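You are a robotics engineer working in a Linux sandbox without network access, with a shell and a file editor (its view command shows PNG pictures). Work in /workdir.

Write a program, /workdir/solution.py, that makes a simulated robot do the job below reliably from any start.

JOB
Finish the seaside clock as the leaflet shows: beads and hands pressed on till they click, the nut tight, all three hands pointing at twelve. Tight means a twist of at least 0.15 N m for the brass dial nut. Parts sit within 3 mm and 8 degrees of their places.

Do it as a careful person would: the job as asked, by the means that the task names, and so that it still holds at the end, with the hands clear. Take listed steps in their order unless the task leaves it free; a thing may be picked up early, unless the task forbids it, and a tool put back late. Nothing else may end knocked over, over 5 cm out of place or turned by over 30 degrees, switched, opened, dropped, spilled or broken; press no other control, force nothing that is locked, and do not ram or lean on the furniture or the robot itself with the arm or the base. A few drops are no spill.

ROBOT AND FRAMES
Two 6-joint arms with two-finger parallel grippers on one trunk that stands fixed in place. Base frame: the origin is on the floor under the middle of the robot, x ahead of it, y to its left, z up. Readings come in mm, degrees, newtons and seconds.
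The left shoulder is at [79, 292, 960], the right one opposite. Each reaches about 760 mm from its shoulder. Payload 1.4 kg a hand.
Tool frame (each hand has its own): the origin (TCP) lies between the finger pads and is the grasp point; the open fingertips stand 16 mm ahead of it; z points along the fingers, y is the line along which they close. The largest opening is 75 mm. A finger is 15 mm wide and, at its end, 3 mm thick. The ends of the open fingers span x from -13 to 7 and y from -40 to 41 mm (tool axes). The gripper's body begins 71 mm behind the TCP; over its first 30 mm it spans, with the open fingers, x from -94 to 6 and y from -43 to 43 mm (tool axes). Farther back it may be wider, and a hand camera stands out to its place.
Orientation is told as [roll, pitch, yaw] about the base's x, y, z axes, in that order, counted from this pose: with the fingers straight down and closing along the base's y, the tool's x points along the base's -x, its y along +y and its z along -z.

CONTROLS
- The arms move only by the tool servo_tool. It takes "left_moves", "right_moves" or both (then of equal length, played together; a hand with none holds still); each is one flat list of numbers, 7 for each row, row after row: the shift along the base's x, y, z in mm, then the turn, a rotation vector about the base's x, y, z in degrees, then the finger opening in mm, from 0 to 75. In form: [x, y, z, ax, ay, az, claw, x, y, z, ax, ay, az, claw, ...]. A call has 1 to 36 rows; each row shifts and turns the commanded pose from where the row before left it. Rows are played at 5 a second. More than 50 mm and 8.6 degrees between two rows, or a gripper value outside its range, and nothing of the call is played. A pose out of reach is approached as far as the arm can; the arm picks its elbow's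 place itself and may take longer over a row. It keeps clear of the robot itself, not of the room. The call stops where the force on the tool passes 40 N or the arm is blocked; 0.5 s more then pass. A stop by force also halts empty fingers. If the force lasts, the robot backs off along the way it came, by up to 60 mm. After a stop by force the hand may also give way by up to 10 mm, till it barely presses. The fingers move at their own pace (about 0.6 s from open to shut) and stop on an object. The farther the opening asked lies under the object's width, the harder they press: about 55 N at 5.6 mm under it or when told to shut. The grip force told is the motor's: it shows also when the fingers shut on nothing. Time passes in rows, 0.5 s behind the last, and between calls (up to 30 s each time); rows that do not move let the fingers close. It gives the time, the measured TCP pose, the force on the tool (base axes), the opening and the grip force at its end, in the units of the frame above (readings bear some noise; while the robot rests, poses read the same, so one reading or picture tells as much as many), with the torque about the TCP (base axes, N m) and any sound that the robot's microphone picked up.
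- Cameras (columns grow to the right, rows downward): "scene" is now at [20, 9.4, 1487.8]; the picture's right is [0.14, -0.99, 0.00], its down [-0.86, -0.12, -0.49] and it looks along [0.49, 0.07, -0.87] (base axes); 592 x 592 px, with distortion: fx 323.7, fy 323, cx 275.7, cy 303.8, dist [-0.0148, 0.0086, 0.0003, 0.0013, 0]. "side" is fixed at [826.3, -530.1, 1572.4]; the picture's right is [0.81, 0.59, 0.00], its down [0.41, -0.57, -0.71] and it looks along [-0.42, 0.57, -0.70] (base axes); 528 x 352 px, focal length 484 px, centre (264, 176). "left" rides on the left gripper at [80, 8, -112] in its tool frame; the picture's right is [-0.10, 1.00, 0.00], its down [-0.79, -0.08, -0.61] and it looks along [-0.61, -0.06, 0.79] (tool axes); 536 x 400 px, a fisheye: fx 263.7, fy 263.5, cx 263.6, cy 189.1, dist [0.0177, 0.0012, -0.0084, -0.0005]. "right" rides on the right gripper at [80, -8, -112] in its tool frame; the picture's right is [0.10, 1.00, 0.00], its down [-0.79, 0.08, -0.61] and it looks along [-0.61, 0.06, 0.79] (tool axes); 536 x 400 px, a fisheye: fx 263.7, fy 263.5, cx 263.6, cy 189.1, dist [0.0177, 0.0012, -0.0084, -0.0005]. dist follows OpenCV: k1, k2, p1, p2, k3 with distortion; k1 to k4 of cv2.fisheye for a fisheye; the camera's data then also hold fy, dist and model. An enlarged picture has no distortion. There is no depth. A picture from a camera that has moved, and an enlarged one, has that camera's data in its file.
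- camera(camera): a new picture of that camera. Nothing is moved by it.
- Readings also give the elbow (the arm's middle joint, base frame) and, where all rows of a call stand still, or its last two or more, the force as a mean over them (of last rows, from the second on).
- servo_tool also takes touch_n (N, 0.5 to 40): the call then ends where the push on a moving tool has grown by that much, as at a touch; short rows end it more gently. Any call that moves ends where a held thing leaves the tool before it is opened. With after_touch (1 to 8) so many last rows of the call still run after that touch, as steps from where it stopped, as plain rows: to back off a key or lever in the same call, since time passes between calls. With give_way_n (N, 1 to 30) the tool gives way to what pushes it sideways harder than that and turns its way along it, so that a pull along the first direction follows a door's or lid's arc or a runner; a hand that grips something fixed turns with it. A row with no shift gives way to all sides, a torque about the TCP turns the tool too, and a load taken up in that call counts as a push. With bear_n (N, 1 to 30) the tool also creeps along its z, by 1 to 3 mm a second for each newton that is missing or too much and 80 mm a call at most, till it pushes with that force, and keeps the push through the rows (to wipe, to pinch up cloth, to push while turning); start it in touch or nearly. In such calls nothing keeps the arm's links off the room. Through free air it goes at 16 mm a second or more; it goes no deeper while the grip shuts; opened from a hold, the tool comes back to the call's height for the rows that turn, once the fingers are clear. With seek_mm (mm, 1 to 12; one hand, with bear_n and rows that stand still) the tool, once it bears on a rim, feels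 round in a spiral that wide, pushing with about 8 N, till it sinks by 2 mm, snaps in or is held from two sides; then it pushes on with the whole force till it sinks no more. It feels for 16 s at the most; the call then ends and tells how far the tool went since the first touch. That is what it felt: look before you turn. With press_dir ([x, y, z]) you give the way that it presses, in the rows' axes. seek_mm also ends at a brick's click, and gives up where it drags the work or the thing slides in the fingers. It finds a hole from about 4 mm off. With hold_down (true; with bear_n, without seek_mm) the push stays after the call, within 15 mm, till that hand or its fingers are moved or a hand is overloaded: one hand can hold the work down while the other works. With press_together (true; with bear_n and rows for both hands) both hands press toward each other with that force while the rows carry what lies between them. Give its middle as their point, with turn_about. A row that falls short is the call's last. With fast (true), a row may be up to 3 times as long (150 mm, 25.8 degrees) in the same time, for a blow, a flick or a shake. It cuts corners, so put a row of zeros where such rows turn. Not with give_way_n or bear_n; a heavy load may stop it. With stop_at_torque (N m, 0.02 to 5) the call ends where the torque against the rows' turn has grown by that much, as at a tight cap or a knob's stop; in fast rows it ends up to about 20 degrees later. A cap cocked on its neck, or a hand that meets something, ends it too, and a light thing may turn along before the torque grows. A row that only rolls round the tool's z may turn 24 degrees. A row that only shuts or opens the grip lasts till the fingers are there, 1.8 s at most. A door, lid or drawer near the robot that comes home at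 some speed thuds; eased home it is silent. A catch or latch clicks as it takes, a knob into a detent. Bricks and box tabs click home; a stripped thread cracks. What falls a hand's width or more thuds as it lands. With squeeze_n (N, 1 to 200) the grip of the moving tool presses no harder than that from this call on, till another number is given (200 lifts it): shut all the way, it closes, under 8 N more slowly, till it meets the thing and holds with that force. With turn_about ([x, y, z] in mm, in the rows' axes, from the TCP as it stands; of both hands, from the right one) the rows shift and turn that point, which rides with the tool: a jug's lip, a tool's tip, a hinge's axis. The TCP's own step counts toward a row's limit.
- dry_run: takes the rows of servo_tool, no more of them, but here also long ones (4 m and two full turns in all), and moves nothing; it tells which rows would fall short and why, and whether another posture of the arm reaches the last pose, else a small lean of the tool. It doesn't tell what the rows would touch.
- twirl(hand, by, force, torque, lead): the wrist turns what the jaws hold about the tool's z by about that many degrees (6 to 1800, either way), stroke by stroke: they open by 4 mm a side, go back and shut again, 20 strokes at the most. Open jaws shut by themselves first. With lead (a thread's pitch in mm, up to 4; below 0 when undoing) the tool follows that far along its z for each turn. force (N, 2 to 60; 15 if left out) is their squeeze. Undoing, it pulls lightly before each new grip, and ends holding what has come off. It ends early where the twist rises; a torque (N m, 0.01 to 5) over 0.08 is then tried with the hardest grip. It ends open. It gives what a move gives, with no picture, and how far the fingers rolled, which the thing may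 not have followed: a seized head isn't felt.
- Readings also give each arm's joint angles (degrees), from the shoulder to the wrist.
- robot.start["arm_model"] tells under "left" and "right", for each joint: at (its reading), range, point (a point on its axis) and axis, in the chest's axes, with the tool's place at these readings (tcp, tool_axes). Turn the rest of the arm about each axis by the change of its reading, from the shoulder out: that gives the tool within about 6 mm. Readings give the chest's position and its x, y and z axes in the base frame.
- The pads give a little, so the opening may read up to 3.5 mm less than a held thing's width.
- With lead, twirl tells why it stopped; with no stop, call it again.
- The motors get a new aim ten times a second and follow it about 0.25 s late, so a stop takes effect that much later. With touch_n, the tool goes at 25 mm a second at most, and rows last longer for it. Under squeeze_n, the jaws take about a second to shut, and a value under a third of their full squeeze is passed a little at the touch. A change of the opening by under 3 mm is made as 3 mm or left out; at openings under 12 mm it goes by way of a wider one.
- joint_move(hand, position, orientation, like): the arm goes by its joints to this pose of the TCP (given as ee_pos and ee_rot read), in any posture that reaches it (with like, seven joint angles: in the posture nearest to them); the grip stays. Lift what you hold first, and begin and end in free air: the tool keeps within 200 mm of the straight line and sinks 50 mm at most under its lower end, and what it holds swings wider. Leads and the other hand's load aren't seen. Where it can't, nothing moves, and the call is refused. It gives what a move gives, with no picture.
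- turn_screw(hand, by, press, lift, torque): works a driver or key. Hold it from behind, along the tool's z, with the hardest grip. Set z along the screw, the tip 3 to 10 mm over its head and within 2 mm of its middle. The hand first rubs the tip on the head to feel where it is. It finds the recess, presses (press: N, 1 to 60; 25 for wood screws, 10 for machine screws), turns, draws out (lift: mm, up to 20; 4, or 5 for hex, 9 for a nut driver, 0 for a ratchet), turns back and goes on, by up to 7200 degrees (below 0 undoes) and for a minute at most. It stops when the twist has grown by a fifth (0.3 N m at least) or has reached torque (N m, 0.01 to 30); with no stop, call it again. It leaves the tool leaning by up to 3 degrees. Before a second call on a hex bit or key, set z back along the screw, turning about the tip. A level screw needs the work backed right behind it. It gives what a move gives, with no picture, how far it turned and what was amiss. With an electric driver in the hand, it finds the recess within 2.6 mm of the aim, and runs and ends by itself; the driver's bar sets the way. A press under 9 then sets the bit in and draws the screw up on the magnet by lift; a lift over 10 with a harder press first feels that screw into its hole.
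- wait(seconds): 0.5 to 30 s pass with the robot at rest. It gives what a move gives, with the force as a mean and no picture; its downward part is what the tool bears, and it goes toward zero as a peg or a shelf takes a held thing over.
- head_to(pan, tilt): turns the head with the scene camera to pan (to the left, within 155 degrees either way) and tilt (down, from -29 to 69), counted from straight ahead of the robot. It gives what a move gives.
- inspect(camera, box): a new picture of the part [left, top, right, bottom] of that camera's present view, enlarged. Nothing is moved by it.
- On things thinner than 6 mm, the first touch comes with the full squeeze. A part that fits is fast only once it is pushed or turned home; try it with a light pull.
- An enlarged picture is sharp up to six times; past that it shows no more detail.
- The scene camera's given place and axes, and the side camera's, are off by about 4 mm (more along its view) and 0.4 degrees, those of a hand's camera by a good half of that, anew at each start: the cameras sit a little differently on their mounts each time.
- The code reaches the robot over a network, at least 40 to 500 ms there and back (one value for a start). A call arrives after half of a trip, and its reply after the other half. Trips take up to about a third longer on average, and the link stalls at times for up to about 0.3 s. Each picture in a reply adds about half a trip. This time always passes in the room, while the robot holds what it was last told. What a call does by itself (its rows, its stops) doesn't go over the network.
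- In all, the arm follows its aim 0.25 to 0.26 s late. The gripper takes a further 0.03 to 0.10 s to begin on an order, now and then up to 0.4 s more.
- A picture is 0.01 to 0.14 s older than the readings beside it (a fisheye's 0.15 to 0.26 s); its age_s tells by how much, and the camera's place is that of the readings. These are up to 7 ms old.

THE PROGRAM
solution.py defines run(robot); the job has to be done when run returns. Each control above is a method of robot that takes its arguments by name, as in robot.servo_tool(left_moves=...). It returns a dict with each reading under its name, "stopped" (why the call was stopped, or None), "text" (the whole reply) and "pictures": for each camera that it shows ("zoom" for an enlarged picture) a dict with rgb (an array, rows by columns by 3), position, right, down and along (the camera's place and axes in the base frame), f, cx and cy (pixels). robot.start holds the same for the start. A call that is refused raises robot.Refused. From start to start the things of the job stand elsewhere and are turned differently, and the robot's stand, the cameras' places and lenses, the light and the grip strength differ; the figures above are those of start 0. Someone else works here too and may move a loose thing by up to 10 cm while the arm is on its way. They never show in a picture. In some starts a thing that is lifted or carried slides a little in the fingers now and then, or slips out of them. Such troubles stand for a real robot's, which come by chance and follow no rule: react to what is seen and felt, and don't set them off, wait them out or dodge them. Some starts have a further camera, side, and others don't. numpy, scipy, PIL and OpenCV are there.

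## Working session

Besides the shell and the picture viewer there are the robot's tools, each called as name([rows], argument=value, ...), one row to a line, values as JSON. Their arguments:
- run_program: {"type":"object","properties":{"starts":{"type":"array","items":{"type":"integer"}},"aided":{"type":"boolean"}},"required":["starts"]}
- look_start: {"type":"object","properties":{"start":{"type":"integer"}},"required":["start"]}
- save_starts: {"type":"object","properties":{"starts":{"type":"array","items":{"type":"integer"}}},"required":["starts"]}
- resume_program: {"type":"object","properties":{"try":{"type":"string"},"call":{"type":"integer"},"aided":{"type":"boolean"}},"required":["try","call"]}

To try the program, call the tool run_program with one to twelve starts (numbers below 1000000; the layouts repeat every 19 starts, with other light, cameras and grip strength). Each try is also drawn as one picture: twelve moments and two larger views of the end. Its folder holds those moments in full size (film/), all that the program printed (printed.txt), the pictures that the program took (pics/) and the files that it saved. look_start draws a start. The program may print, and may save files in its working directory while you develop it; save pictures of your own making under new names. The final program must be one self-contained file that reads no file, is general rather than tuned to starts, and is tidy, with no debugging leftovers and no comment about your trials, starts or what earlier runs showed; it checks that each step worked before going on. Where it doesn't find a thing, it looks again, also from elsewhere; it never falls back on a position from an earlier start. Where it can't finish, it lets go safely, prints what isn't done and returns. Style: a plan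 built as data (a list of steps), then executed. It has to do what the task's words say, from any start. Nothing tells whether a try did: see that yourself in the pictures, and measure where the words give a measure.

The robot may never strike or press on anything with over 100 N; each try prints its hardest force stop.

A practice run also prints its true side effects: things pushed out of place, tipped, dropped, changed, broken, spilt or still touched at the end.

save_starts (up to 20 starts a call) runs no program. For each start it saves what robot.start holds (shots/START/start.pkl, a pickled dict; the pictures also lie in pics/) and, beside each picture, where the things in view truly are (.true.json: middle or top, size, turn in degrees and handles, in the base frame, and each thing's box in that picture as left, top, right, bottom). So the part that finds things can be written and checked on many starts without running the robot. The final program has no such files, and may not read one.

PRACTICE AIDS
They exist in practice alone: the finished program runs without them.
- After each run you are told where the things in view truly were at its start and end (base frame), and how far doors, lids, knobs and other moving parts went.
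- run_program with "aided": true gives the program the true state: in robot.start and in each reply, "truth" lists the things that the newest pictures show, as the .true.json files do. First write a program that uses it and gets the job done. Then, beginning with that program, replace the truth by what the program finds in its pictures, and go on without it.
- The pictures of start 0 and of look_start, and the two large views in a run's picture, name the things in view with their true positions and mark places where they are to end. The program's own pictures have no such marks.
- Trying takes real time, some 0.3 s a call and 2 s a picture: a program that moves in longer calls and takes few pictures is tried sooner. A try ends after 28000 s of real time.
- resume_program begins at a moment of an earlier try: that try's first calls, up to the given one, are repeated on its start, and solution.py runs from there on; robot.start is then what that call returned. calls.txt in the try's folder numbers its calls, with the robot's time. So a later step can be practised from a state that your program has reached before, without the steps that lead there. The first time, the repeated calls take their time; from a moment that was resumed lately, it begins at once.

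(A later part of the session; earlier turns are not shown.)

```bash
cd /workdir; cat src/e_arm.py
```

```text
# ------------------------------------------------------------------- arms

TIP_CORNER = np.array([6.3, 1.5, 15.3])
FINGER_END = np.array([[7, 0, 14.5], [6.5, 0, 15.6], [5.5, 0, 16], [-4, 0, 16], [-5.5, 0, 15.3], [-35, 0, -10]])
# Cuts through a finger: z, x of its back and its thickness.
FINGER_CUTS = np.array([[-71, -90, 35], [-27, -52, 15], [-12, -36, 8], [15.3, -5, 3]])
TRAVEL_Z = 835.0


def finger_cut(z, side, opening, count=2):
    """Points on the inner and outer face of a finger, in the tool's frame."""
    back, thickness = (np.interp(z, FINGER_CUTS[:, 0], column) for column in FINGER_CUTS.T[1:])
    return [(x, side * (opening / 2 + y), z) for x in np.linspace(back, 6.5, count) for y in (0, thickness)]


def tool_heading(hand, T):
    """The heading of a tool pose, counted so that it does not jump within the wrist's range."""
    outward = radial(hand, T[:3, 3])[0]
    return outward + wrap(heading_of(T[:3, 1]) - 90 - outward)


def tool_tilt(axes):
    return float(np.degrees(np.arcsin(-axes[2, 0])))


def aloft(T):
    """A tool pose, raised to the height of travel; near the robot's base also moved away from that."""
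    return shifted(T, (UP + [np.interp(T[0, 3], [230, 290], [0.6, 0]), 0, 0]) * max(TRAVEL_Z - T[2, 3], 0))


def jacobian(hand, q, point):
    """mm and degrees that a tool point moves for each degree of each joint."""
    frames = chain(hand, q)
    at = apply(frames[-1], point)
    axes = [F[:3, :3] @ a for F, a in zip(frames, JOINT_AXES)]
    return np.array([np.r_[np.radians(np.cross(a, at - F[:3, 3])), a] for a, F in zip(axes, frames)]).T


class Link:
    """The robot, its newest readings and what it has heard."""

    def __init__(self, robot):
        self.robot, self.readings, self.heard = robot, robot.start, ""
        self.lenses = {name: View(p) for name, p in robot.start["pictures"].items()}

    def call(self, control, **arguments):
        try:
            reply = getattr(self.robot, control)(**arguments)
        except self.robot.Refused as refusal:
            raise Stopped(f"{control} was refused: {refusal}") from refusal
        self.heard += reply.get("heard") or ""
        if control == "servo_tool":
            self.readings = reply
        return reply

    def wide(self, camera):
        return View(self.call("camera", camera=camera)["pictures"][camera])

    def enlarge(self, camera, T, point, radius):
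        """An enlarged picture of a ball round a point, from a camera whose pose is T."""
        lens = self.lenses[camera]
        h, w = lens.rgb.shape[:2]
        half = np.clip(lens.f[0] * np.arctan(radius / np.linalg.norm(point - T[:3, 3])), 30, 135)
        u, v = np.clip(lens.project(point, T), half, [w - half, h - half])
        box = [int(u - half), int(v - half), int(u + half), int(v + half)]
        return View(self.call("inspect", camera=camera, box=box)["pictures"]["zoom"])


class Arm:
    """One arm: where it truly is, learnt from pictures of the dial, and how to get it somewhere."""

    PLAY = np.array([0.2, 0.03, 0.0, 0.0, 0.05, 0.05])
    STICTION = np.array([0.18, 0.7, 0.3, 0.18, 0.25, 0.25])
    JITTER = np.array([0.1, 0.12, 0.14, 0.15, 0.1, 0.1])
    STIFFNESS = np.array([80.0, 80.0, 80.0, 10.0, 10.0, 10.0])
    # joint offsets, shift of the foot, shift and turn of the hand, sag of the shoulder
    SPREAD = np.array([2.0] * 6 + [10.0, 10.0, 4.0] + [2.0] * 3 + [0.3] * 3 + [0.5])
    # doubt about a pose sighted on the dial, before and after that may have been nudged
    SIGHTED = np.array([0.7, 0.7, 0.7, 0.15, 0.15, 0.15])
    WITH_DRIFT = np.array([3.0, 3.0, 0.7, 0.15, 0.15, 0.7])

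    def __init__(self, link, hand):
        self.link, self.hand = link, hand
        self.q = joints_for(hand, self._read())[0]
        self.links, self.lead, self.stiction = self.q.copy(), np.zeros(6), self.STICTION.copy()
        self.mount = inverse(self._read()) @ link.lenses[hand].T
        self.claw = min(self.opening, 75.0)
        self.errors, self.sightings, self.last_miss = np.zeros(len(self.SPREAD)), [], None
        self.sag, self.failed_poses = np.zeros(6), []

    def reading(self, name):
        return self.link.readings[f"{self.hand}_{name}"]

    def _read(self):
        R = Rotation.from_euler("xyz", self.reading("ee_rot"), degrees=True).as_matrix()
        return pose(self.reading("ee_pos"), R @ TOOL_DOWN)

    def _model(self, q, errors):
        sag = np.array([0, errors[15] * np.sin(np.radians(q[1])), 0, 0, 0, 0])
        T = forward(self.hand, q + errors[:6] + sag) @ pose(errors[9:12], turn(errors[12:15]))
        return shifted(T, errors[6:9])

    def tool_at(self, q):
        T = self._model(q, self.errors)
        if self.last_miss is None:
            return T
        where, miss = self.last_miss
        return stepped(T, miss * np.exp(-np.sum((T[:3, 3] - where) ** 2) / 150.0 ** 2))

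    @property
    def tool(self):
        return self.tool_at(self.links)

    @property
    def camera(self):
        return self.tool @ self.mount

    @property
    def opening(self):
        return self.reading("grip_width")

    def joints_to(self, goal, rounds=4):
        """The joint readings at which the tool truly has this pose, and the spare length of the arm."""
        aim = goal
        for _ in range(rounds):
            q = joints_for(self.hand, aim)[0]
            aim = (goal @ inverse(self.tool_at(q))) @ forward(self.hand, q)
        return joints_for(self.hand, aim)

    def learn(self, T, doubt):
        """Take in a true pose of the tool."""
        def misfit(errors):
            rows = [difference(seen, self._model(q, errors)) / scale for q, seen, scale in self.sightings]
            return np.concatenate(rows + [errors / self.SPREAD])

        if all(np.abs(self.links - q).max() > 8 for q, _, _ in self.sightings):
            self.sightings.append((self.links.copy(), T, doubt))
            self.errors = least_squares(misfit, self.errors, loss="soft_l1", x_scale=self.SPREAD, max_nfev=6).x
        self.last_miss = T[:3, 3], difference(T, self._model(self.links, self.errors))

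    def correct(self, shift):
        """Take in that the tool is by so much beside where it was thought to be."""
        T = shifted(self.tool, shift)
        self.last_miss = T[:3, 3], difference(T, self._model(self.links, self.errors))

    def look(self, point, radius):
        view = self.link.enlarge(self.hand, self.camera, point, radius)
        view.T = self.camera
        for side in (-1, 1):
            cuts = [view.project(finger_cut(z, side, self.opening), self.mount) for z in FINGER_CUTS[:, 0]]
            view.blinds += [np.vstack(pair) for pair in zip(cuts, cuts[1:])]
        return view

    def sight(self, dial, settled=True):
        """Find the hand's true pose from the dial's print; once the arm is known, a wide miss is the dial's move."""
        camera = dial.locate(self.look(dial.centre, DIAL_RADIUS + 15))
        if camera is None:
            return False
        on_dial = inverse(dial.T) @ camera @ inverse(self.mount)
        told = self._model(self.links, self.errors) @ inverse(on_dial)
        drift = difference(told, dial.T)
        if settled and (np.hypot(*drift[:2]) > 8 or abs(drift[5]) > 2):
            dial.T = stepped(dial.T, drift * [1, 1, 0, 0, 0, 1])
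        self.learn(dial.T @ on_dial, self.WITH_DRIFT if settled else self.SIGHTED)
        return True

    def _tip_ray(self, view, side, opening):
        """The line of sight, in the tool's frame, that grazes a fingertip."""
        Z, Y = np.meshgrid(np.arange(28, -4, -0.1), side * (opening / 2 + np.arange(-9, 14, 0.1)), indexing="ij")
        grid = np.stack([np.full(Z.shape, TIP_CORNER[0]), Y, Z], -1)
        shade = blur(view.sample(grid, T=self.mount).max(-1), 1.5)
        limit = (np.percentile(shade[-40:], 15) + np.median(shade[:80])) / 2
        labels, _ = ndimage.label(ndimage.binary_opening(shade < limit, iterations=3))
        finger = labels == np.argmax(np.bincount(labels[-1], minlength=2)[1:]) + 1
        rows = np.flatnonzero(finger.any(1))
        if len(rows) < 20:
            return None
        return unit(grid[rows[0], int(round(np.flatnonzero(finger[rows[12]]).mean()))] - self.mount[:3, 3])

    def measure_mount(self):
        """Find where the camera sits relative to the fingertips."""
        rays, tips = [], []
        for claw in (72, 20, 60, 35, 66, 46):
            opening = self.grip(claw, rows=3)
            view = self.look(apply(self.tool, [5, 0, 12]), opening / 2 + 16)
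            for side in (-1, 1):
                ray = self._tip_ray(view, side, opening)
                if ray is not None:
                    rays.append(ray)
                    tips.append(TIP_CORNER * [1, side, 1] + [0, side * opening / 2, 0])
            if len(rays) >= 6:
                fit = least_squares(lambda eye: np.cross(rays, tips - eye).ravel(), self.mount[:3, 3],
                                    loss="cauchy", f_scale=0.2)
                if np.sum(np.linalg.norm(fit.fun.reshape(-1, 3), axis=1) < 0.3) >= 5:
                    self.mount[:3, 3] = fit.x
                    return
        raise Trouble(f"the {self.hand} camera does not show the fingertips")

    # Motion. The command leads the motors by their stiction or load, and the motors lead the links by their play.

    def follow(self):
        """Take in the newest readings; gives how far the motors went."""
        q = joints_for(self.hand, self._read())[0]
        moved, self.q = q - self.q, q
        self.links = np.clip(self.links, q - self.PLAY, q + self.PLAY)
        return moved

    def _send(self, legs, speed, rest=1, **options):
        """Change the joints' command leg by leg; the last leg is a straight line of the tool."""
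        command, steps = self.q + self.lead, []
        for leg in legs:
            first, command = forward(self.hand, command), command + leg
            whole = difference(forward(self.hand, command), first)
            count = int(np.ceil(max(np.linalg.norm(whole[:3]) / speed, np.linalg.norm(whole[3:]) / 6.0, 1e-3)))
            steps += [whole / count] * count
        steps += [np.zeros(6)] * rest
        self.lead = self.lead + np.sum(legs, 0)
        for k in range(0, len(steps), 36):
            rows = [float(x) for step in steps[k:k + 36] for x in (*step, self.claw)]
            reply = self.link.call("servo_tool", **{f"{self.hand}_moves": rows}, **options)
            self.lead = self.lead - self.follow()
            stop = reply["stopped"] or next((key for key in reply if "out of reach" in key), None)
            if stop:
                self.lead = np.zeros(6)
                if "left the tool" in stop:
                    raise Trouble(f"the part slipped from the {self.hand} hand")
                raise Stopped(f"the {self.hand} arm was stopped: {stop}")

    def drive(self, change, speed=30.0, touching=False, **options):
        """Turn the links by so much, and keep the other joints still."""
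        way = np.sign(change)
        play = way * self.PLAY - (self.q - self.links)
        way_of_motor = np.where(way == 0, np.sign(play) * (np.abs(play) > 0.12), way)
        take_up = play * (way_of_motor != 0) + way_of_motor * self.stiction - self.lead
        reversed_ = way_of_motor * self.lead < -0.3 * self.stiction
        self._send([take_up + change] if np.abs(change).max() < 3 else [take_up, change], speed, **options)
        if touching:
            return
        excess = (self.lead - way_of_motor * self.stiction) * (way_of_motor != 0)
        if np.abs(change).max() > 5:
            self.lead = np.clip(self.lead - excess, -self.stiction, self.stiction)
        else:
            wider = np.clip(self.stiction + 0.25 * way_of_motor * excess * reversed_,
                            0.5 * self.STICTION, 2.0 * self.STICTION)
            self.lead = self.lead - 0.6 * excess + way_of_motor * (wider - self.stiction)
            self.stiction, self.sag = wider, self.sag + 0.6 * excess

    def move(self, goal, **options):
        change = self.joints_to(goal)[0] - self.links
        self.drive(np.where(np.abs(change) > 0.1, change, 0.0), **options)

    def load_lead(self, q, point, force):
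        """How far the command has to lead the joints for a push straight down at a tool point."""
        return np.degrees(-np.degrees(jacobian(self.hand, q, point)[2]) / 1000 * force / self.STIFFNESS)

    def trace(self, poses, point=np.zeros(3), force=0.0, speed=30.0, **options):
        """Lead the tool through a row of poses in one go, pushing down at a tool point all the while."""
        links, command, legs = self.links, self.q + self.lead, []
        slack = command - links - self.load_lead(links, point, force)
        for T in poses:
            goal = self.joints_to(T)[0]
            slack = np.where(np.abs(goal - links) > 0.1, np.sign(goal - links) * (self.PLAY + self.stiction), slack)
            links = goal
            legs.append(links + slack + self.load_lead(links, point, force) - command)
            command = command + legs[-1]
        self._send(legs, speed, **options)
        if not force:
            self.lead = np.clip(slack, -self.stiction, self.stiction)

    def _route(self, *goals, higher=0.0):
        """Poses that lead up, across and down through the goals and that the robot says it can follow, or None."""
        ends = [shifted(aloft(T), higher * UP) for T in (self.tool, goals[0])]
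        across = [aloft(self.tool_at(q)) for q in np.linspace(*(self.joints_to(T)[0] for T in ends), 4)[1:-1]]
        for detour in (np.zeros(3), [30, 0, 10], [60, 0, 50]):
            route = [ends[0], *(shifted(T, detour) for T in across), ends[1], *goals]
            aims = [forward(self.hand, q) for q in [self.q + self.lead] + [self.joints_to(T)[0] for T in route]]
            rows = [float(x) for a, b in zip(aims, aims[1:]) for x in (*difference(b, a), self.claw)]
            if "fall short" not in self.link.call("dry_run", **{f"{self.hand}_moves": rows})["text"]:
                return route
        self.failed_poses.append(goals[-1])
        return None

    def can_travel(self, *goals):
        return self._route(*goals) is not None

    def travel(self, goal, higher=0.0):
        route = self._route(goal, higher=higher)
        if route is None:
            raise Trouble(f"the {self.hand} arm finds no way")
        try:
            self.trace(route)
        except Stopped:
            self.failed_poses.append(goal)
            raise

    def sinking(self, point):
        """How a tool point moves for each mm that the shoulder alone lowers it, and the degrees that this takes."""
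        way = jacobian(self.hand, self.links, point)[:3, 1]
        return way / -way[2], 1 / -way[2]

    def settle(self, goal, point, within=0.4, height=0.6, slant=-UP, tries=10):
        """Bring a tool point near its place in the goal pose, stirring as few joints as will do.

        Tells whether it got there. An arm that something holds up goes slack rather than push ever harder.
        """
        W = np.diag(1 / np.array([within, within, height, 1.5, 1.5, 1.5]))
        W[:2, 2] = slant[:2] / within
        sag = self.sag
        for attempt in range(tries + 1):
            now = self.tool
            miss = W @ np.r_[apply(goal, point) - apply(now, point), difference(goal, now)[3:]]
            if max(np.hypot(*miss[:2]), abs(miss[2]), np.linalg.norm(miss[3:])) < 1 + 0.05 * attempt:
                return True
            if np.any(np.abs(self.sag - sag) > 1 + self.STICTION):
                self.lead, self.sag = self.lead + self.sag - sag, sag
                self.press(point, 0)
                return False
            if attempt == tries:
                return False
            J, best = W @ jacobian(self.hand, self.links, point), (np.inf,)
            for mask in range(1, 64):
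                used = [j for j in range(6) if mask >> j & 1]
                change = np.zeros(6)
                change[used] = np.linalg.solve(J[:, used].T @ J[:, used] + 0.1 * np.eye(len(used)), J[:, used].T @ miss)
                doubt = (change != 0) * (self.JITTER + 0.1 * self.stiction + 0.5 * self.PLAY)
                cost = np.sum((miss - J @ change) ** 2) + np.sum((J * doubt) ** 2)
                if cost < best[0]:
                    best = cost, change
            self.drive(best[1], speed=10.0)

    def sink(self, point, depth):
        """Lower a tool point with the shoulder alone, onto whatever lies under it."""
        self.drive(np.eye(6)[1] * self.sinking(point)[1] * depth, speed=2.5, touching=True)

    def press(self, point, force, rest=2):
        """Push straight down at a tool point that already bears on something; no force lets the arm go slack."""
        lead = self.load_lead(self.links, point, force)
        lead += np.sign(lead) * self.stiction * (np.abs(lead) > 0.1)
        self._send([lead - self.lead], 15.0, rest)

    def grip(self, opening, rows=1, **options):
        """Set the fingers; gives the opening that they reach."""
        self.claw = float(opening)
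        self._send([], 1.0, rows, **options)
        return self.opening
```

```bash
cd /workdir; cat src/f_bench.py src/g_plan.py
```

```text
# -------------------------------------------------------------------- plan

Post = namedtuple("Post", "name foot ledges")
ARBOR = Post("the arbor", np.zeros(3), (30.8, 27.3, 21.0, 14.0))
PINS = {hour: Post(f"the pin at {hour}", pin_foot(hour), (PIN_HEIGHT,)) for hour in range(1, 13)}
POSTS = (ARBOR, *PINS.values())


class Step(namedtuple("Step", "kind post seat fastening")):
    """A part goes over a post till its underside is at the height of its seat, and is then made fast."""

    @property
    def pose(self):
        return pose(self.post.foot + UP * self.seat)

    def gap(self, part):
        """How far a part is above the seat."""
        return part.T[2, 3] - DIAL_Z - self.seat

    def __str__(self):
        return f"the {self.kind.name} on {self.post.name}"


PLAN = [
    Step(RED, PINS[12], 0.0, "click"),
    *(Step(YELLOW, PINS[hour], 0.0, "click") for hour in (3, 6, 9)),
    *(Step(PINK, PINS[hour], 0.0, "click") for hour in (1, 5, 7, 11)),
    *(Step(WHITE, PINS[hour], 0.0, "click") for hour in (2, 4, 8, 10)),
    Step(COLLAR, ARBOR, 0.0, None),
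    Step(NUT, ARBOR, 10.5, "screw"),
    Step(HOUR, ARBOR, 15.0, "click"),
    Step(MINUTE, ARBOR, 21.3, "click"),
    Step(SECOND, ARBOR, 27.5, "click"),
]


# ------------------------------------------------------------------- bench

def block(x0, x1, y0, y1, top):
    return (x0 + x1) / 2, (y0 + y1) / 2, (x1 - x0) / 2, (y1 - y0) / 2, 0.0, top


def disc(centre, radius, top):
    return centre[0], centre[1], 0.0, 0.0, radius, top


def beside(solids, points):
    """Level distance of each point from each block or disc; below zero inside it."""
    over = np.abs(np.asarray(points)[..., None, :2] - solids[:, :2]) - solids[:, 2:4]
    return np.linalg.norm(np.maximum(over, 0), axis=-1) + np.minimum(over.max(-1), 0) - solids[:, 4]


def clearance(solids, points):
    """How far points are from the nearest solid, which is taken to be a little wider than it is."""
    return np.hypot(np.maximum(beside(solids, points) - 2, 0), np.maximum(points[:, 2:] - solids[:, 5], 0)).min(1)


# The work place, in the frame of the dial as it first stands: table, board, the collar's stand and the hands' rails.
SURFACES = np.array([block(-225, 160, -595, 595, 740), block(-175, 125, -340, 340, 751), disc((-106, 272), 10, 758)]
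                    + [block(-24, 62, y - 4.5, y + 4.5, 759) for y in (166, 231, 296)])
# The leaflet, the shelf and the wall.
FURNITURE = np.array([block(165, 400, -200, 200, 1050), block(-900, 900, -900, -600, 1500),
                      block(-900, 900, 640, 900, 1500)])
ROBOT_BASE = np.array([block(-300, 164, -420, 420, 862)] + [disc(foot, 58, 1020) for foot in SHOULDER.values()])


class Bench:
    """What stands and lies round the dial."""

    def __init__(self, dial):
        self.dial, self.frame = dial, shifted(dial.T, -DIAL_Z * UP)
        self.loose, self.fitted, self.empty_spots = [], [], []
        self.update()

    def local(self, points):
        return apply(inverse(self.frame), points)

    def fitted_parts(self):
        return [part._replace(T=self.dial.T @ part.T) for part in self.fitted]

    def update(self):
        """Gather the solids anew."""
        self.surfaces = np.vstack([SURFACES, disc(self.local(self.dial.centre), DIAL_RADIUS, DIAL_Z)])
        things = [disc(self.local(apply(self.dial.T, post.foot)), 3, DIAL_Z + post.ledges[0]) for post in POSTS]
        for part in self.loose + self.fitted_parts():
            shape, T = part.kind.shape, inverse(self.frame) @ part.T
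            things.append(disc(apply(T, shape.middle), shape.radius, apply(T, shape.hub.hull)[:, 2].max()))
        self.things = np.array(things)

    def ground(self, point):
        """The height of the surface under a point."""
        return self.surfaces[beside(self.surfaces, self.local(point)) < 4, 5].max(initial=SURFACES[0, 5])

    def rested(self, part, eye):
        """A sighted part, moved along the line of sight onto the likeliest surface, and levelled if it lies flat."""
        shape, axes, middle = part.kind.shape, part.T[:3, :3], middle_of(part)
        if lies_flat(part):
            axes = swing(axes[:, 2], UP * np.sign(axes[2, 2])) @ axes
        drop, choices = shape.hub.drop(axes), []
        for top in {self.ground(point) for point in [middle, *(middle + 14 * circle(8))]}:
            T = at_height(pinned(middle, shape.middle, axes), shape.middle, eye, top + drop)
            outside = beside(self.surfaces, self.local(apply(T, shape.middle)))
            astray = max(outside[self.surfaces[:, 5] == top].min(), -outside[self.surfaces[:, 5] > top].min(initial=0))
            choices.append((abs(top + drop - middle[2]) + max(astray - 2, 0) * lies_flat(part), T))
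        return part._replace(T=min(choices, key=lambda choice: choice[0])[1])

    def _others(self, target):
        return self.things[level_distance(self.things[:, :3], self.local(target)) > 7]

    def clearance(self, points, target):
        """How far points are from everything but the things at the target."""
        return clearance(np.vstack([self.surfaces, FURNITURE, self._others(target)]), self.local(points))

    def room(self, points, target):
        """Level distance of points from the nearest edge or thing, but for the things at the target."""
        return np.abs(beside(np.vstack([self.surfaces, self._others(target)]), self.local(points))).min(-1)

    def free_spots(self, room):
        """Places on the board or table with so much level, free room round them."""
        spots = apply(self.frame, level_grid(np.arange(-140, 111, 25), np.arange(-475, 476, 25), 0).reshape(-1, 3))
        spots = [np.r_[spot[:2], self.ground(spot)] for spot in spots[self.room(spots, self.dial.centre) > room]]
        return [spot for spot in spots if spot[2] < DIAL_Z]

    def note(self, parts, eye, sure=False):
        """Take in sighted parts; sure sightings replace what was thought to lie there."""
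        def credible(part):
            misses = sum(level_distance(middle_of(part), spot) < 10 for spot in self.empty_spots)
            on_table = beside(SURFACES[:1], self.local(middle_of(part)))[0] < 0
            return on_table and (sure or misses < (3 if part.score > SURE else 1))

        parts = [self.rested(part, eye) for part in sorted(parts, key=lambda part: -part.score) if credible(part)]
        ranked = parts + self.loose if sure else sorted(parts + self.loose, key=lambda part: -part.score)
        self.loose = [part for part in distinct(ranked)
                      if all(level_distance(middle_of(part), middle_of(other)) > other.kind.shape.radius + 3
                             for other in self.fitted_parts())]
        self.update()

    def forget(self, part):
        self.loose = [other for other in self.loose if level_distance(middle_of(other), middle_of(part)) > 6]
        self.update()

    def dismiss(self, part):
        """Forget a part, and pay no heed to what seems to lie there till it is seen from close by."""
        self.empty_spots.append(middle_of(part))
        self.forget(part)


# ------------------------------------------------------------------ grasps

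Way = namedtuple("Way", "cost arm grip goal")
NO_WAY = Way(np.inf, None, None, None)
TILTS = range(-36, 45, 4)
FINGER_ROOM = 12.0


def cheapest(ways):
    return min(ways, key=lambda way: way.cost, default=NO_WAY)


def as_held(part, tool):
    return part._replace(T=inverse(tool) @ part.T)


def behind(part, pull):
    return middle_of(part) - (part.kind.shape.radius + 5) * unit(pull)


class Grip(namedtuple("Grip", "heading tilt pinch", defaults=[None])):
    """How the fingers meet a part. In a tight place they pinch it with their corners, from deep (0) to barely (1)."""

    @property
    def axes(self):
        return attitude(self.heading, self.tilt)

    @property
    def point(self):
        """The point of the fingers' ends that goes beside the part's middle."""
        return np.array([np.clip(1 + self.tilt / 7.5, -3, 5) if self.pinch is None else -4, 0, 16])

    def width(self, part):
        return np.ptp(apply(part.T, part.kind.shape.hub.hull) @ self.axes[:, 1])

    def on(self, part):
        """The tool's pose on a part."""
        shape, axes, point = part.kind.shape.hub, self.axes, self.point
        by_faces = abs(axes[:, 1] @ part.T[:3, 2]) > 0.7
        highest = shape.radius / 2 if by_faces else abs(part.T[2, 2]) * shape.height / 2 - 2.3
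        over_blade = not part.kind.shape.round and abs(axes[:, 1] @ part.T[:3, 0]) > 0.8
        tips = np.interp(max(self.pinch or 0, 0.7 * over_blade), [0, 1], [-0.45 * shape.drop(part.T[:3, :3]), highest])
        return pinned(middle_of(part) + UP * (tips - ((FINGER_END - point) @ axes[2]).min()), point, axes)


class Rake(namedtuple("Rake", "heading tilt pull floor")):
    """How the tips of the shut fingers come down on the floor behind a part, to draw it along by the given pull."""

    @property
    def point(self):
        return FINGER_END[np.argmin(FINGER_END[:-1] @ attitude(0, self.tilt)[2])] * [min(abs(self.tilt) / 8, 1), 1, 1]

    def on(self, part):
        spot = np.r_[behind(part, self.pull)[:2], self.floor + 3]
        return pinned(spot, self.point, attitude(self.heading, self.tilt))


@lru_cache
def tool_outline(width):
    """Points on the tool, both open and shut on this width, and the room that each of them needs."""
    fingers = [point for z in (15.3, 13, 10, 6, 0, -8, -16, -27, -45, -71) for side in (-1, 1)
               for opening in (width, width + FINGER_ROOM) for point in finger_cut(z, side, opening, 4)]
    body = [(x, y, z) for x in (-94, -44, 6) for y in (-80, 0, 80) for z in (-75, -110)]
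    camera = np.vstack([circle(8), circle(8)[:, [0, 2, 1]]]) * 22 + [80, 0, -112]
    wrist = np.vstack([circle(6) * 40 + [-44, 0, z] for z in (-170, -250)])
    points = np.vstack([fingers, body, camera, wrist])
    return points, np.interp(points[:, 2], [-71, 5], [6.0, 0.5])


def strain(arm, bench, T, width, target=None):
    """What speaks against a tool pose; infinite where it is out of reach or the tool would touch something."""
    if joints_for(arm.hand, T)[1] < -15:
        return np.inf
    cost = ((tool_tilt(T) - 12) / 20) ** 2
    for goal in (aloft(T), T):
        q, spare = arm.joints_to(goal, 1)
        room = min((q - JOINT_LOW).min(), (JOINT_HIGH - q).min())
        if spare < 3 or room < 3:
            return np.inf
        cost += 5 / spare + (5 / room) ** 2 + (q[5] / 90) ** 2 + (q[4] / 40) ** 2
    points, needs = tool_outline(round(width))
    gap = np.min([bench.clearance(apply(T, points), apply(T, [0, 0, 16]) if target is None else target),
                  clearance(ROBOT_BASE, apply(T, points) - arm.errors[6:9]),
                  clearance(ROBOT_BASE, apply(forward(arm.hand, q), points))] / needs)
    cost += sum(30 * np.exp(-np.sum((difference(T, old) / [20, 20, 60, 8, 8, 8]) ** 2)) for old in arm.failed_poses)
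    return cost + 3 / gap ** 2 if gap > 1 else np.inf


def headings_for(arm, point, step=15):
    return radial(arm.hand, point)[0] + step * np.arange(-(105 // step), 105 // step + 1)


def grip_headings(arm, part, tilt):
    """The headings in which the fingers can close on a part, each with what speaks against it."""
    if not part.kind.shape.round:
        offsets = [offset for offset in (0, -5, 5, -10, 10, -20, 20, -32, 32, -45, 45)
                   if abs(offset) <= max(20 + tilt, 20) and abs(part.T[2, 1]) < 0.25]
        return [(heading_of(part.T[:3, 0]) + side + offset, min((offset / 4) ** 2, 6 + abs(offset) / 9) + side / 180)
                for side in (0, 180) for offset in offsets + [70, 90, 110] * (lean_of(part) < FLAT)]
    if lies_flat(part):
        return [(heading, 0.0) for heading in headings_for(arm, middle_of(part))]
    sides = (0, 180, 90, 270) if abs(lean_of(part) - 90) < FLAT else (0, 180)
    return [(heading_of(part.T[:3, 2]) + side + offset, (offset / 6) ** 2)
            for side in sides for offset in (-20, -10, 0, 10, 20)]


def ways_to_take(arm, bench, part, pinch=None):
    """The grips in which an arm can take a part; of those that hold it alike, only the best."""
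    ways = []
    for tilt in TILTS:
        grips = [(Grip(heading, tilt, pinch), cost) for heading, cost in grip_headings(arm, part, tilt)]
        found = [Way(cost + strain(arm, bench, grip.on(part), grip.width(part)), arm, grip, None)
                 for grip, cost in grips]
        ways += [cheapest(found)] if part.kind.shape.round and lies_flat(part) else found
    return [way for way in ways if way.cost < np.inf]


def way_to_reach(arms, bench, part):
    """The best grip on a part that is in its place on the dial."""
    way = cheapest(way for arm in arms for way in ways_to_take(arm, bench, part))
    if way.cost == np.inf:
        raise Trouble(f"the place of the {part.kind.name} is out of reach")
    return way


def way_to_seat(arm, bench, load, step):
    """The best way to put a held part on its post; the goal is the part's pose in the dial's frame.

    A blade has to show between the fingers, for a hand cannot be turned once it has clicked.
    """
    seat = bench.dial.T @ step.pose
    spins = [0.0] if abs(load.T[1, 0]) < 0.3 else []
    if load.kind.shape.round:
        spins = headings_for(arm, seat[:3, 3]) - tool_heading(arm.hand, seat @ inverse(load.T))
    ways = []
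    for spin in spins:
        goal = step.pose @ pose([0, 0, 0], turn([0, 0, spin]))
        T = shifted(bench.dial.T @ goal @ inverse(load.T), 3 * UP)
        ways.append(Way(strain(arm, bench, T, 2 * load.kind.shape.radius), arm, None, goal))
    return cheapest(ways)


def awkwardness(part):
    """What speaks against letting go of a part as it is held. A hand set on the tip of its blade tips over."""
    lean = lean_of(part)
    halfway = 20 + ((lean - 90) / 5) ** 2 if part.kind.shape.round else np.interp(lean, [60, 82, 90], [15, 35, 99])
    return min((lean / 8) ** 2, halfway, 60 + ((180 - lean) / 8) ** 2)


def resting(load, axes, spot):
    """The tool's pose with these axes at which its load, or else the fingers, just reach down to a spot."""
    T = pinned(spot, middle_of(load), axes)
    lowest = min(apply(T @ load.T, load.kind.shape.hull)[:, 2].min(), apply(T, FINGER_END)[:, 2].min() - 1.5)
    return shifted(T, UP * (spot[2] - lowest))


def rest_tilts(load):
    """The tilts of the tool at which a held part can be let go, each after what speaks against it; best first."""
    tilts = TILTS if load.kind.shape.round else range(-60, 65, 4)
    return sorted((awkwardness(load._replace(T=pose(UP, attitude(0, tilt)) @ load.T)), tilt) for tilt in tilts)


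def way_to_rest(arm, bench, load, taker):
    """How and at which free spot an arm had best put its load down for the taker."""
    def bother(spot):
        return (sum(((radial(one.hand, spot)[1] - 330) / 60) ** 2 for one in (arm, taker))
                + (max(340 - spot[0], 0) / 40) ** 2 + level_distance(spot, arm.tool[:3, 3]) / 200)

    shape, spots, best = load.kind.shape, [], NO_WAY
    for spot in sorted(bench.free_spots(np.abs(shape.hull).max() + 18), key=bother):
        if len(spots) < 5 and all(level_distance(spot, other) > 40 for other in spots):
            spots.append(spot)
    for (cost, tilt), spot in itertools.product(rest_tilts(load), spots):
        cost += bother(spot)
        for heading in headings_for(arm, spot, 21) if cost < best.cost else ():
            T = resting(load, attitude(heading, tilt), spot)
            astray = 0 if shape.round else (wrap(heading_of((T @ load.T)[:, 0]) - bench.dial.heading) / 50) ** 2
            way = Way(cost + astray + strain(arm, bench, T, 2 * shape.radius), arm, Grip(heading, tilt), spot)
            best = cheapest([best, way])
    return best


def way_to_fetch(arms, bench, part, step, relay_cost):
    """How to take a part, and the arm that is to have it next. A way with no goal means: lay it down better first."""
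    ideal = way_to_reach(arms, bench, part._replace(T=bench.dial.T @ step.pose))
    for pinch in (None, 0, 0.5, 1):
        takes = sorted((way for arm in arms for way in ways_to_take(arm, bench, part, pinch)), key=lambda way: way.cost)
        if takes:
            break
    if not takes:
        return NO_WAY, None
    direct = NO_WAY
    for take in takes if lean_of(part) < FLAT and pinch is None else ():
        if take.cost + ideal.cost < direct.cost:
            seating = way_to_seat(take.arm, bench, as_held(part, take.grip.on(part)), step)
            direct = cheapest([direct, take._replace(cost=take.cost + seating.cost, goal=seating.goal)])
    if direct.cost < takes[0].cost + ideal.cost + relay_cost:
        return direct, direct.arm
    way = cheapest(take._replace(cost=take.cost + rest_tilts(as_held(part, take.grip.on(part)))[0][0])
                   for take in takes)
    return way, ideal.arm if lean_of(part) < FLAT else way.arm


def way_to_drag(arms, bench, part):
    """How to draw a part into the open, so that it comes to lie flat."""
    def promise(pull):
        return bench.room(middle + np.outer([0.15, 0.4, 0.8], pull), middle).mean() + 0.4 * pull @ downhill

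    middle, downhill, ways = middle_of(part), part.T[:3, 2] * np.sign(part.T[2, 2] - 0.2), []
    for rank, pull in enumerate(sorted(32 * circle(18), key=promise, reverse=True)[:5]):
        for arm, side, tilt in itertools.product(arms, (60, 90, 120, 180, 240, 270, 300), TILTS):
            rake = Rake(heading_of(pull) + side, tilt, pull, bench.ground(behind(part, pull)))
            cost = rank + 2 * level(side)[0] ** 2 + strain(arm, bench, rake.on(part), 0, middle)
            ways.append(Way(cost, arm, rake, None))
    return cheapest(ways)


def widest_stroke(arms, bench, part):
    """The grip from which a seated part can be turned farthest clockwise; the goal is that angle."""
    ways = []
    for arm, tilt in itertools.product(arms, range(0, 41, 5)):
        outward, half = radial(arm.hand, middle_of(part))[0], 0
        while half < 80 and all(strain(arm, bench, Grip(outward + side * (half + 10), tilt).on(part),
                                       2 * part.kind.shape.radius) < 4.5 for side in (-1, 1)):
            half += 10
        if half:
            ways.append(Way(tilt - half, arm, Grip(outward + half, tilt), 2 * half))
    if not ways:
        raise Trouble(f"the {part.kind.name} is out of reach")
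    return cheapest(ways)
```

```bash
cd /workdir; cat src/d_parts.py; cat src/x_exp.py; cat exp_run.py
```

```text
# ------------------------------------------------------------------- parts

Kind = namedtuple("Kind", "name shape colour flower")
Part = namedtuple("Part", "kind T score")

BEAD = Shape(8.89, 8.8, 3.0, through=False, seam=5.4, dome=2.2)
RED = Kind("red bead", BEAD, (195, 48, 48), (225, 220, 210))
YELLOW = Kind("yellow bead", BEAD, (215, 180, 45), (215, 110, 42))
PINK = Kind("pink bead", BEAD, (215, 125, 165), (110, 60, 150))
WHITE = Kind("white bead", BEAD, (220, 218, 214), (75, 110, 200))
COLLAR = Kind("collar", Shape(16.9, 6.0, 4.7), (220, 218, 214), None)
NUT = Kind("nut", Shape(12.03, 8.0, 4.3), (175, 138, 60), None)
HOUR = Kind("hour hand", Shape(7.33, 5.8, 3.5, blade=[(7, 3.1), (32, 4.45), (46.3, 0.5)]), (52, 51, 53), None)
MINUTE = Kind("minute hand", Shape(6.87, 5.8, 2.5, blade=[(7, 2.35), (45, 3.35), (66, 0.5)]), (52, 51, 53), None)
SECOND = Kind("second hand", Shape(6.48, 6.9, 1.7, through=False, seam=3.9, chamfer=0.9,
                                   blade=[(6, 0.9), (46, 1.3), (67.5, 0.5)]), (185, 42, 42), None)
KINDS = (RED, YELLOW, PINK, WHITE, COLLAR, NUT, HOUR, MINUTE, SECOND)

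LEANING = [turn(level(heading) * lean) for lean, headings in (
    (25, range(0, 360, 45)), (52, range(0, 360, 24)), (90, range(0, 180, 18))) for heading in headings]
WARMTH = unit([1, 0, -1])
SURE, LIKELY, SHOWS = 0.55, 0.33, 0.22
FLAT = 12.0


def middle_of(part):
    return apply(part.T, part.kind.shape.middle)


def lean_of(part):
    return angle_between(part.T[:3, 2], UP)


def lies_flat(part):
    return not FLAT < lean_of(part) < 180 - FLAT


def alike(part, other):
    """Whether two parts lie the same way."""
    axes = (2,) if part.kind.shape.round else (0, 2)
    return lies_flat(part) == lies_flat(other) and all(angle_between(part.T[:3, k], other.T[:3, k]) < 20 for k in axes)


def likeness(rgb, colour, light):
    """How well pixels agree with a colour, in light, shade or sheen: from 0 to 1."""
    logs, own = np.log(rgb + 4.0), np.log(np.array(colour) + 4.0)
    hues, hue = logs - logs.mean(-1, keepdims=True), own - own.mean()
    rest = hues - np.clip(hues @ hue / (hue @ hue), 0.55, 1.3)[..., None] * hue
    rest -= np.clip(rest @ WARMTH, -0.05, 0.1)[..., None] * WARMTH
    alike = np.exp(-0.5 * np.sum(rest ** 2, -1) / 0.17 ** 2)
    shade = (rgb.max(-1) / light) / (max(colour) / 200.0)
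    return np.where(rgb.min(-1) > 245, 0.6, alike * (shade > 0.3) * np.where(shade < 2.6, 1.0, 0.4))


def colour_score(view, kind, T):
    light, scores = np.percentile(view.rgb[::8, ::8].max(-1), 70), []
    face_up = kind.flower and (view.eye - T[:3, 3]) @ T[:3, 2] > 0
    colours = kind.colour, kind.colour, kind.flower if face_up else kind.colour
    for points, colour in zip(kind.shape.marks(T, view.eye), colours):
        if len(points):
            scores.append(likeness(view.sample(points[None])[0], colour, light).mean())
    return float(np.mean(scores))


def at_height(T, local, eye, z):
    """T, moved along the line of sight till its local point has this height."""
    point = apply(T, local)
    return shifted(T, (point - eye) * (z - point[2]) / (point[2] - eye[2]))


class Finder:
    """Tells which parts an enlarged picture shows, and how they lie on the ground under them."""

    def __init__(self, view, point, ground, density=3, expected_axis=UP):
        self.view, self.point, self.ground, self.expected_axis = view, point, ground, expected_axis
        self.edges = Edges(view, point, density)

    def _rest(self, shape, T):
        for _ in range(2):
            hull = apply(T, shape.hull)
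            foot = hull[hull[:, 2] < hull[:, 2].min() + 2.5].mean(0)
            T = at_height(T, shape.middle, self.view.eye, self.ground(foot) + shape.drop(T[:3, :3]))
        return T

    def _spun(self, shape, T):
        """A hub's pose, turned to where a strip in the colour of its face stands out from the ground on both sides."""
        def tones(points):
            return np.sqrt(self.view.sample(points) + 8.0)

        ways, x = circle(360)[:, None], np.linspace(shape.radius + 3, 40, 16)[:, None]
        line = ways * x + UP * shape.BLADE_Z
        aside = np.cross(UP, ways) * (np.interp(x, *shape.blade.T[:2]) + 1.8)
        strip, left, right = (tones(apply(T, line + side * aside)) for side in (0, 1, -1))
        face = np.median(tones(np.vstack(shape.marks(T, self.view.eye))[None]), 1)
        contrast = np.sqrt(np.maximum(np.sum((left - strip) * (right - strip), -1), 0))
        score = contrast * self.view.inside(self.view.project(apply(T, line))) / (
            contrast + 2 + np.linalg.norm(strip - face, axis=-1))
        return T @ pose([0, 0, 0], turn([0, 0, np.argmax(ndimage.gaussian_filter1d(score.sum(1), 2, mode="wrap"))]))

    def _plausibility(self, shape, T):
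        """A blade's tip rests on the ground, and a blind hole shows on the underside only."""
        if shape.round:
            return 1.0
        tip = apply(T, shape.blade[-1])
        rise = tip[2] - shape.BLADE_Z - apply(T, shape.hub.hull)[:, 2].min()
        rise = min(abs(rise), abs(rise + self.ground(T[:3, 3]) - self.ground(tip)))
        if shape.through:
            return np.interp(rise, [2, 4.5], [1.0, 0.6]) * (0.8 if self.expected_axis @ T[:3, 2] < -0.5 else 1.0)
        from_above = (self.view.eye - T[:3, 3]) @ T[:3, 2] > 0
        spots = apply(T, np.stack([0.4 * circle(6), 3.5 * circle(6)]) + UP * shape.height * from_above)
        middle, round_it = self.view.sample(spots).max(-1).mean(1)
        return np.interp(rise, [10, 30], [1.0, 0.6]) * (0.7 if from_above == (middle < 0.7 * round_it) else 1.0)

    def _readings(self, shape, T, kinds):
        """Every way to take a round outline: as each kind, either way up."""
        for S in (T, shape.flipped(T)):
            if shape.reversible and S[2, 2] < 0:
                continue
            S = self._rest(shape.hub, S)
            if max(colour_score(self.view, kind, S) for kind in kinds) < 0.25:
                continue
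            S = self.edges.refine(shape, S if shape.round else self._spun(shape, S), np.diag([3, 3, 3, 8, 8, 8]),
                                  (1.0, 0.7, 0.5, 0.35))
            if shape.reversible and S[2, 2] < 0:
                S = shape.flipped(S)
            outline = self.edges.score(shape, S) * self._plausibility(shape, S)
            for kind in kinds:
                yield Part(kind, S, outline * min(1.0, 0.1 + colour_score(self.view, kind, S)))

    def recognise(self, point, kinds, reach, leaning=False, least=LIKELY):
        """The likeliest part within reach of a point, or None."""
        parts = []
        for shape in dict.fromkeys(kind.shape for kind in kinds):
            found = [self.edges.search(shape.hub, self._rest(shape.hub, pinned(point, shape.middle, axes)), reach)
                     for axes in [np.eye(3)] + LEANING * leaning]
            for score, T in found[:1] + sorted(found[1:], key=lambda entry: -entry[0])[:3]:
                if score > 0.2:
                    parts += self._readings(shape, T, [kind for kind in kinds if kind.shape is shape])
        return max((part for part in parts if part.score > least), key=lambda part: part.score, default=None)

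    def _blobs(self, radius):
        """Spots that differ from what is round them, each with the kinds whose colour it has."""
        span = np.arange(-radius - 25, radius + 25.1)
        grid = level_grid(self.point[0] + span, self.point[1] + span, self.point[2])
        rgb = self.view.sample(grid)
        light = np.percentile(rgb.max(-1), 70)
        odd = np.abs(blur(rgb, 0.8) - cv2.medianBlur(rgb, 61)).max(-1) / light
        mass = blur(np.minimum(odd, 0.2), 4)
        peaks = (mass == ndimage.maximum_filter(mass, 15)) & (mass > 0.05)
        for i, j in np.argwhere(peaks & self.view.inside(self.view.project(grid), 8)):
            near = np.s_[max(i - 12, 0):i + 13, max(j - 12, 0):j + 13]
            pixels = rgb[near][odd[near] > 0.04]
            yield grid[i, j], [kind for kind in KINDS if likeness(pixels, kind.colour, light).sum() > 25]

    def everything(self, radius, leaning=()):
        """All parts in the picture; those of the given kinds also where they do not lie flat."""
        parts = []
        for point, kinds in self._blobs(radius):
            if any(part.score > SURE and level_distance(middle_of(part), point) < part.kind.shape.radius + 5
                   for part in parts):
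                continue
            flat, odd = self.recognise(point, kinds, 13), [kind for kind in kinds if kind in leaning]
            tipped = self.recognise(point, odd, 9, True) if flat is None or flat.score < SURE else None
            parts += [part for part in (flat, tipped) if part]
        return parts


def distinct(parts):
    """Of parts that lie in one place, the first."""
    kept = []
    for part in parts:
        if all(level_distance(middle_of(part), middle_of(other))
               > 0.7 * (part.kind.shape.radius + other.kind.shape.radius) for other in kept):
            kept.append(part)
    return kept

# ---- dev logging
import pickle,time,traceback,json
np.set_printoptions(suppress=True,linewidth=220,precision=1)
LOG=[];OUT=open('log.txt','w');J=[None];NC=[0];DEPTH=[0];CAP=[1900]
def say(*a): print(' '*DEPTH[0]+' '.join(str(x) for x in a),file=OUT,flush=True)
def keep(tag,v,**k):
    LOG.append(dict(tag=tag,n=NC[0],view=dict(v.__dict__,rgb=cv2.imencode('.jpg',np.ascontiguousarray(v.rgb),[1,93,cv2.IMWRITE_JPEG_SAMPLING_FACTOR,cv2.IMWRITE_JPEG_SAMPLING_FACTOR_444])[1]),**k))
def dump():
    for k in range(0,len(LOG),250): pickle.dump(LOG[k:k+250],open('log%d.pkl'%(k//250),'wb'))
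def ps(p):
    if p is None: return 'None'
    return '%s s%.2f lean%.0f hd%.0f %s'%(p.kind.name,p.score,lean_of(p),heading_of(p.T[:3,2] if p.kind.shape.round else p.T[:3,0]),p.T[:3,3])
def hook(cls,name,after=None,before=None):
    f=getattr(cls,name) if cls else globals()[name]
    def g(*a,**k):
        b=before(*a,**k) if before else None
        DEPTH[0]+=1
        try: r=f(*a,**k)
        finally: DEPTH[0]-=1
        if after: after(r,b,*a,**k)
        return r
    if cls: setattr(cls,name,g)
    else: globals()[name]=g
def _call(r,b,link,c,**k):
    NC[0]+=1
    if NC[0]>CAP[0]: raise RuntimeError('cap')
    if r.get('heard'): say('HEARD',r['heard'])
    if r.get('stopped'): say('STOPPED',r['stopped'])
hook(Link,'call',_call)
hook(Arm,'look',lambda r,b,a,*x:keep('look',r,tool=a.tool,hand=a.hand))
hook(Job,'scene_view',lambda r,b,j,p,rad:keep('tile',r,P=p,frame=j.bench.frame,dial=j.dial.T))
hook(Arm,'sight',lambda r,b,a,d,*x,**k:say('sight',len(LOG)-1,r,difference(a.tool,b[0]),'' if d.T is b[1] else 'DIAL MOVED %s'%difference(d.T,b[1])),lambda a,d,*x,**k:(a.tool,d.T))
hook(Arm,'settle',lambda r,b,a,g,p,**k:say('settle',r,NC[0]-b[0],apply(a.tool,p)-apply(g,p),'HELD UP' if a.sag is b[1] and not r else 'sag %.1f'%np.max(np.abs(a.sag-b[1])-a.STICTION)),lambda a,*x,**k:(NC[0],a.sag))
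def _refit(r,b,j,p,doubt,reach):
    for e in LOG[b:]: e.update(kind=r.kind.name,T=r.T,T0=p.T)
    say('refit',b,'%.2f'%r.score,difference(r.T,p.T),'tool',(inverse(j.arm.tool)@r.T)[:3,3],'w',j.arm.opening)
hook(Job,'refit',_refit,lambda *a:len(LOG))
def _exam(r,b,j,p):
    LOG[b].update(kind=(r or p).kind.name,T=(r or p).T,T0=p.T,frame=j.bench.frame,dial=j.dial.T); say('examine',b,ps(p),'->',ps(r))
hook(Job,'examine',_exam,lambda *a:len(LOG))
def _press(r,b,a,p,F,**k):
    j=J[0]; say('press',F,apply(inverse(j.dial.T),apply(a.tool,p))-j.step.post.foot,a.link.readings.get(a.hand+'_mean force'))
hook(Arm,'press',_press)
hook(Job,'on_post',lambda r,b,j,s:say('on_post',None if r is None else difference(inverse(j.dial.T)@r.T,s.pose)))
hook(Job,'find',lambda r,b,j,s:say('find',ps(r)))
hook(Bench,'note',lambda r,b,be,parts,eye,sure=False:say('note',' '.join('%s%.2f%s'%(p.kind.name[0],p.score,'' if lean_of(p)<10 else '/%d'%lean_of(p)) for p in be.loose)) if len(parts)!=1 else 0)
hook(None,'way_to_fetch',lambda r,b,*a:say('way NONE') if r[1] is None else say('way',r[0].arm.hand,'cost %.1f'%r[0].cost,'hd %.0f tilt %d pinch %s'%tuple(r[0].grip),'direct' if r[0].goal is not None else 'RELAY to '+r[1].hand,'%.1fs'%(time.process_time()-b)),lambda *a:time.process_time())
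for n in ('put_down','thread','drag','screw','recover','peer_at'):
    if hasattr(Job,n): hook(Job,n,None,lambda j,*a,n=n:say(n.upper(),'call',NC[0]))
def state(j,k):
    st=dict(k=k,arms=[{x:y for x,y in a.__dict__.items() if x!='link'} for a in j.arms],arm=j.arms.index(j.arm) if j.arm else None,dial=j.dial.T,scene=j.scene,err=j.scene_error,frame=j.bench.frame,
      loose=[(KINDS.index(p.kind),p.T,p.score) for p in j.bench.loose],fitted=[(KINDS.index(p.kind),p.T,p.score) for p in j.bench.fitted])
    pickle.dump(st,open('state%d.pkl'%NC[0],'wb'))
hook(Arm,'correct',lambda r,b,a,sh:say('correct',sh[2].round(1)) if sh[2] else 0)
hook(Job,'calibrate',lambda r,b,j:say('errors',j.arm.hand,j.arm.errors,'dial',j.dial.centre))
SIGHTS=[]
hook(Arm,'learn',lambda r,b,a,T,d:(SIGHTS.append((a.hand,a.links.copy(),T,a.lead.copy())),pickle.dump(SIGHTS,open('sights.pkl','wb'))))

def _logged(name):
    f=getattr(Job,name)
    def g(j,*a):
        J[0]=j
        if name=='carry_out': j.step=a[0]; say('=====',a[0],'AGAIN' if a[1] else '','call',NC[0],'t',j.link.readings['time_s'])
        try: return f(j,*a)
        except Trouble as e:
            say('TROUBLE',name,str(e)[:150],'| call',NC[0],'pic',len(LOG)-1,'|',' '.join(x.name for x in traceback.extract_tb(e.__traceback__) if x.name!='g')); raise
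    setattr(Job,name,g)
for n in ('prepare','carry_out','recover'): _logged(n)
def _off(r,b,j,p,span):
    if not p.kind.shape.round:
        LOG[-1].update(kind=p.kind.name,T=r.T,T0=p.T,dial=j.dial.T); say('blade',len(LOG)-1,'held' if j.load else 'FINAL','off12 %.1f'%wrap(heading_of(r.T[:,0])-j.dial.heading),'in tool %.1f'%np.degrees(np.arcsin(as_held(r,j.arm.tool).T[1,0])),'change',difference(r.T,p.T)[3:])
hook(Job,'with_blade',_off)
hook(Job,'check_load',lambda r,b,j:say('load',r,difference(inverse(j.dial.T)@j.carried.T,j.step.pose)[:3],'' if j.load.kind.shape.round else '%.1f'%wrap(heading_of(j.carried.T[:,0])-j.dial.heading)))
hook(None,'way_to_rest',lambda r,b,a,be,l,t:say('rest %.1f'%r.cost,r.grip and 'hd %.0f tilt %d lean %.0f'%(*r.grip[:2],angle_between(r.grip.axes@l.T[:3,2],UP)),r.goal))
hook(None,'way_to_drag',lambda r,b,*a:say('dragway %.1f'%r.cost,r.grip))
hook(Job,'stroke',lambda r,b,*a:say('twist',r) if r else 0)
_run=run
def run(robot):
  try: _run(robot)
  except Exception: say(traceback.format_exc()); print('CRASH',traceback.format_exc()[-200:])
  finally: say('END call',NC[0],'cpu %.0f'%time.process_time()); dump()
```

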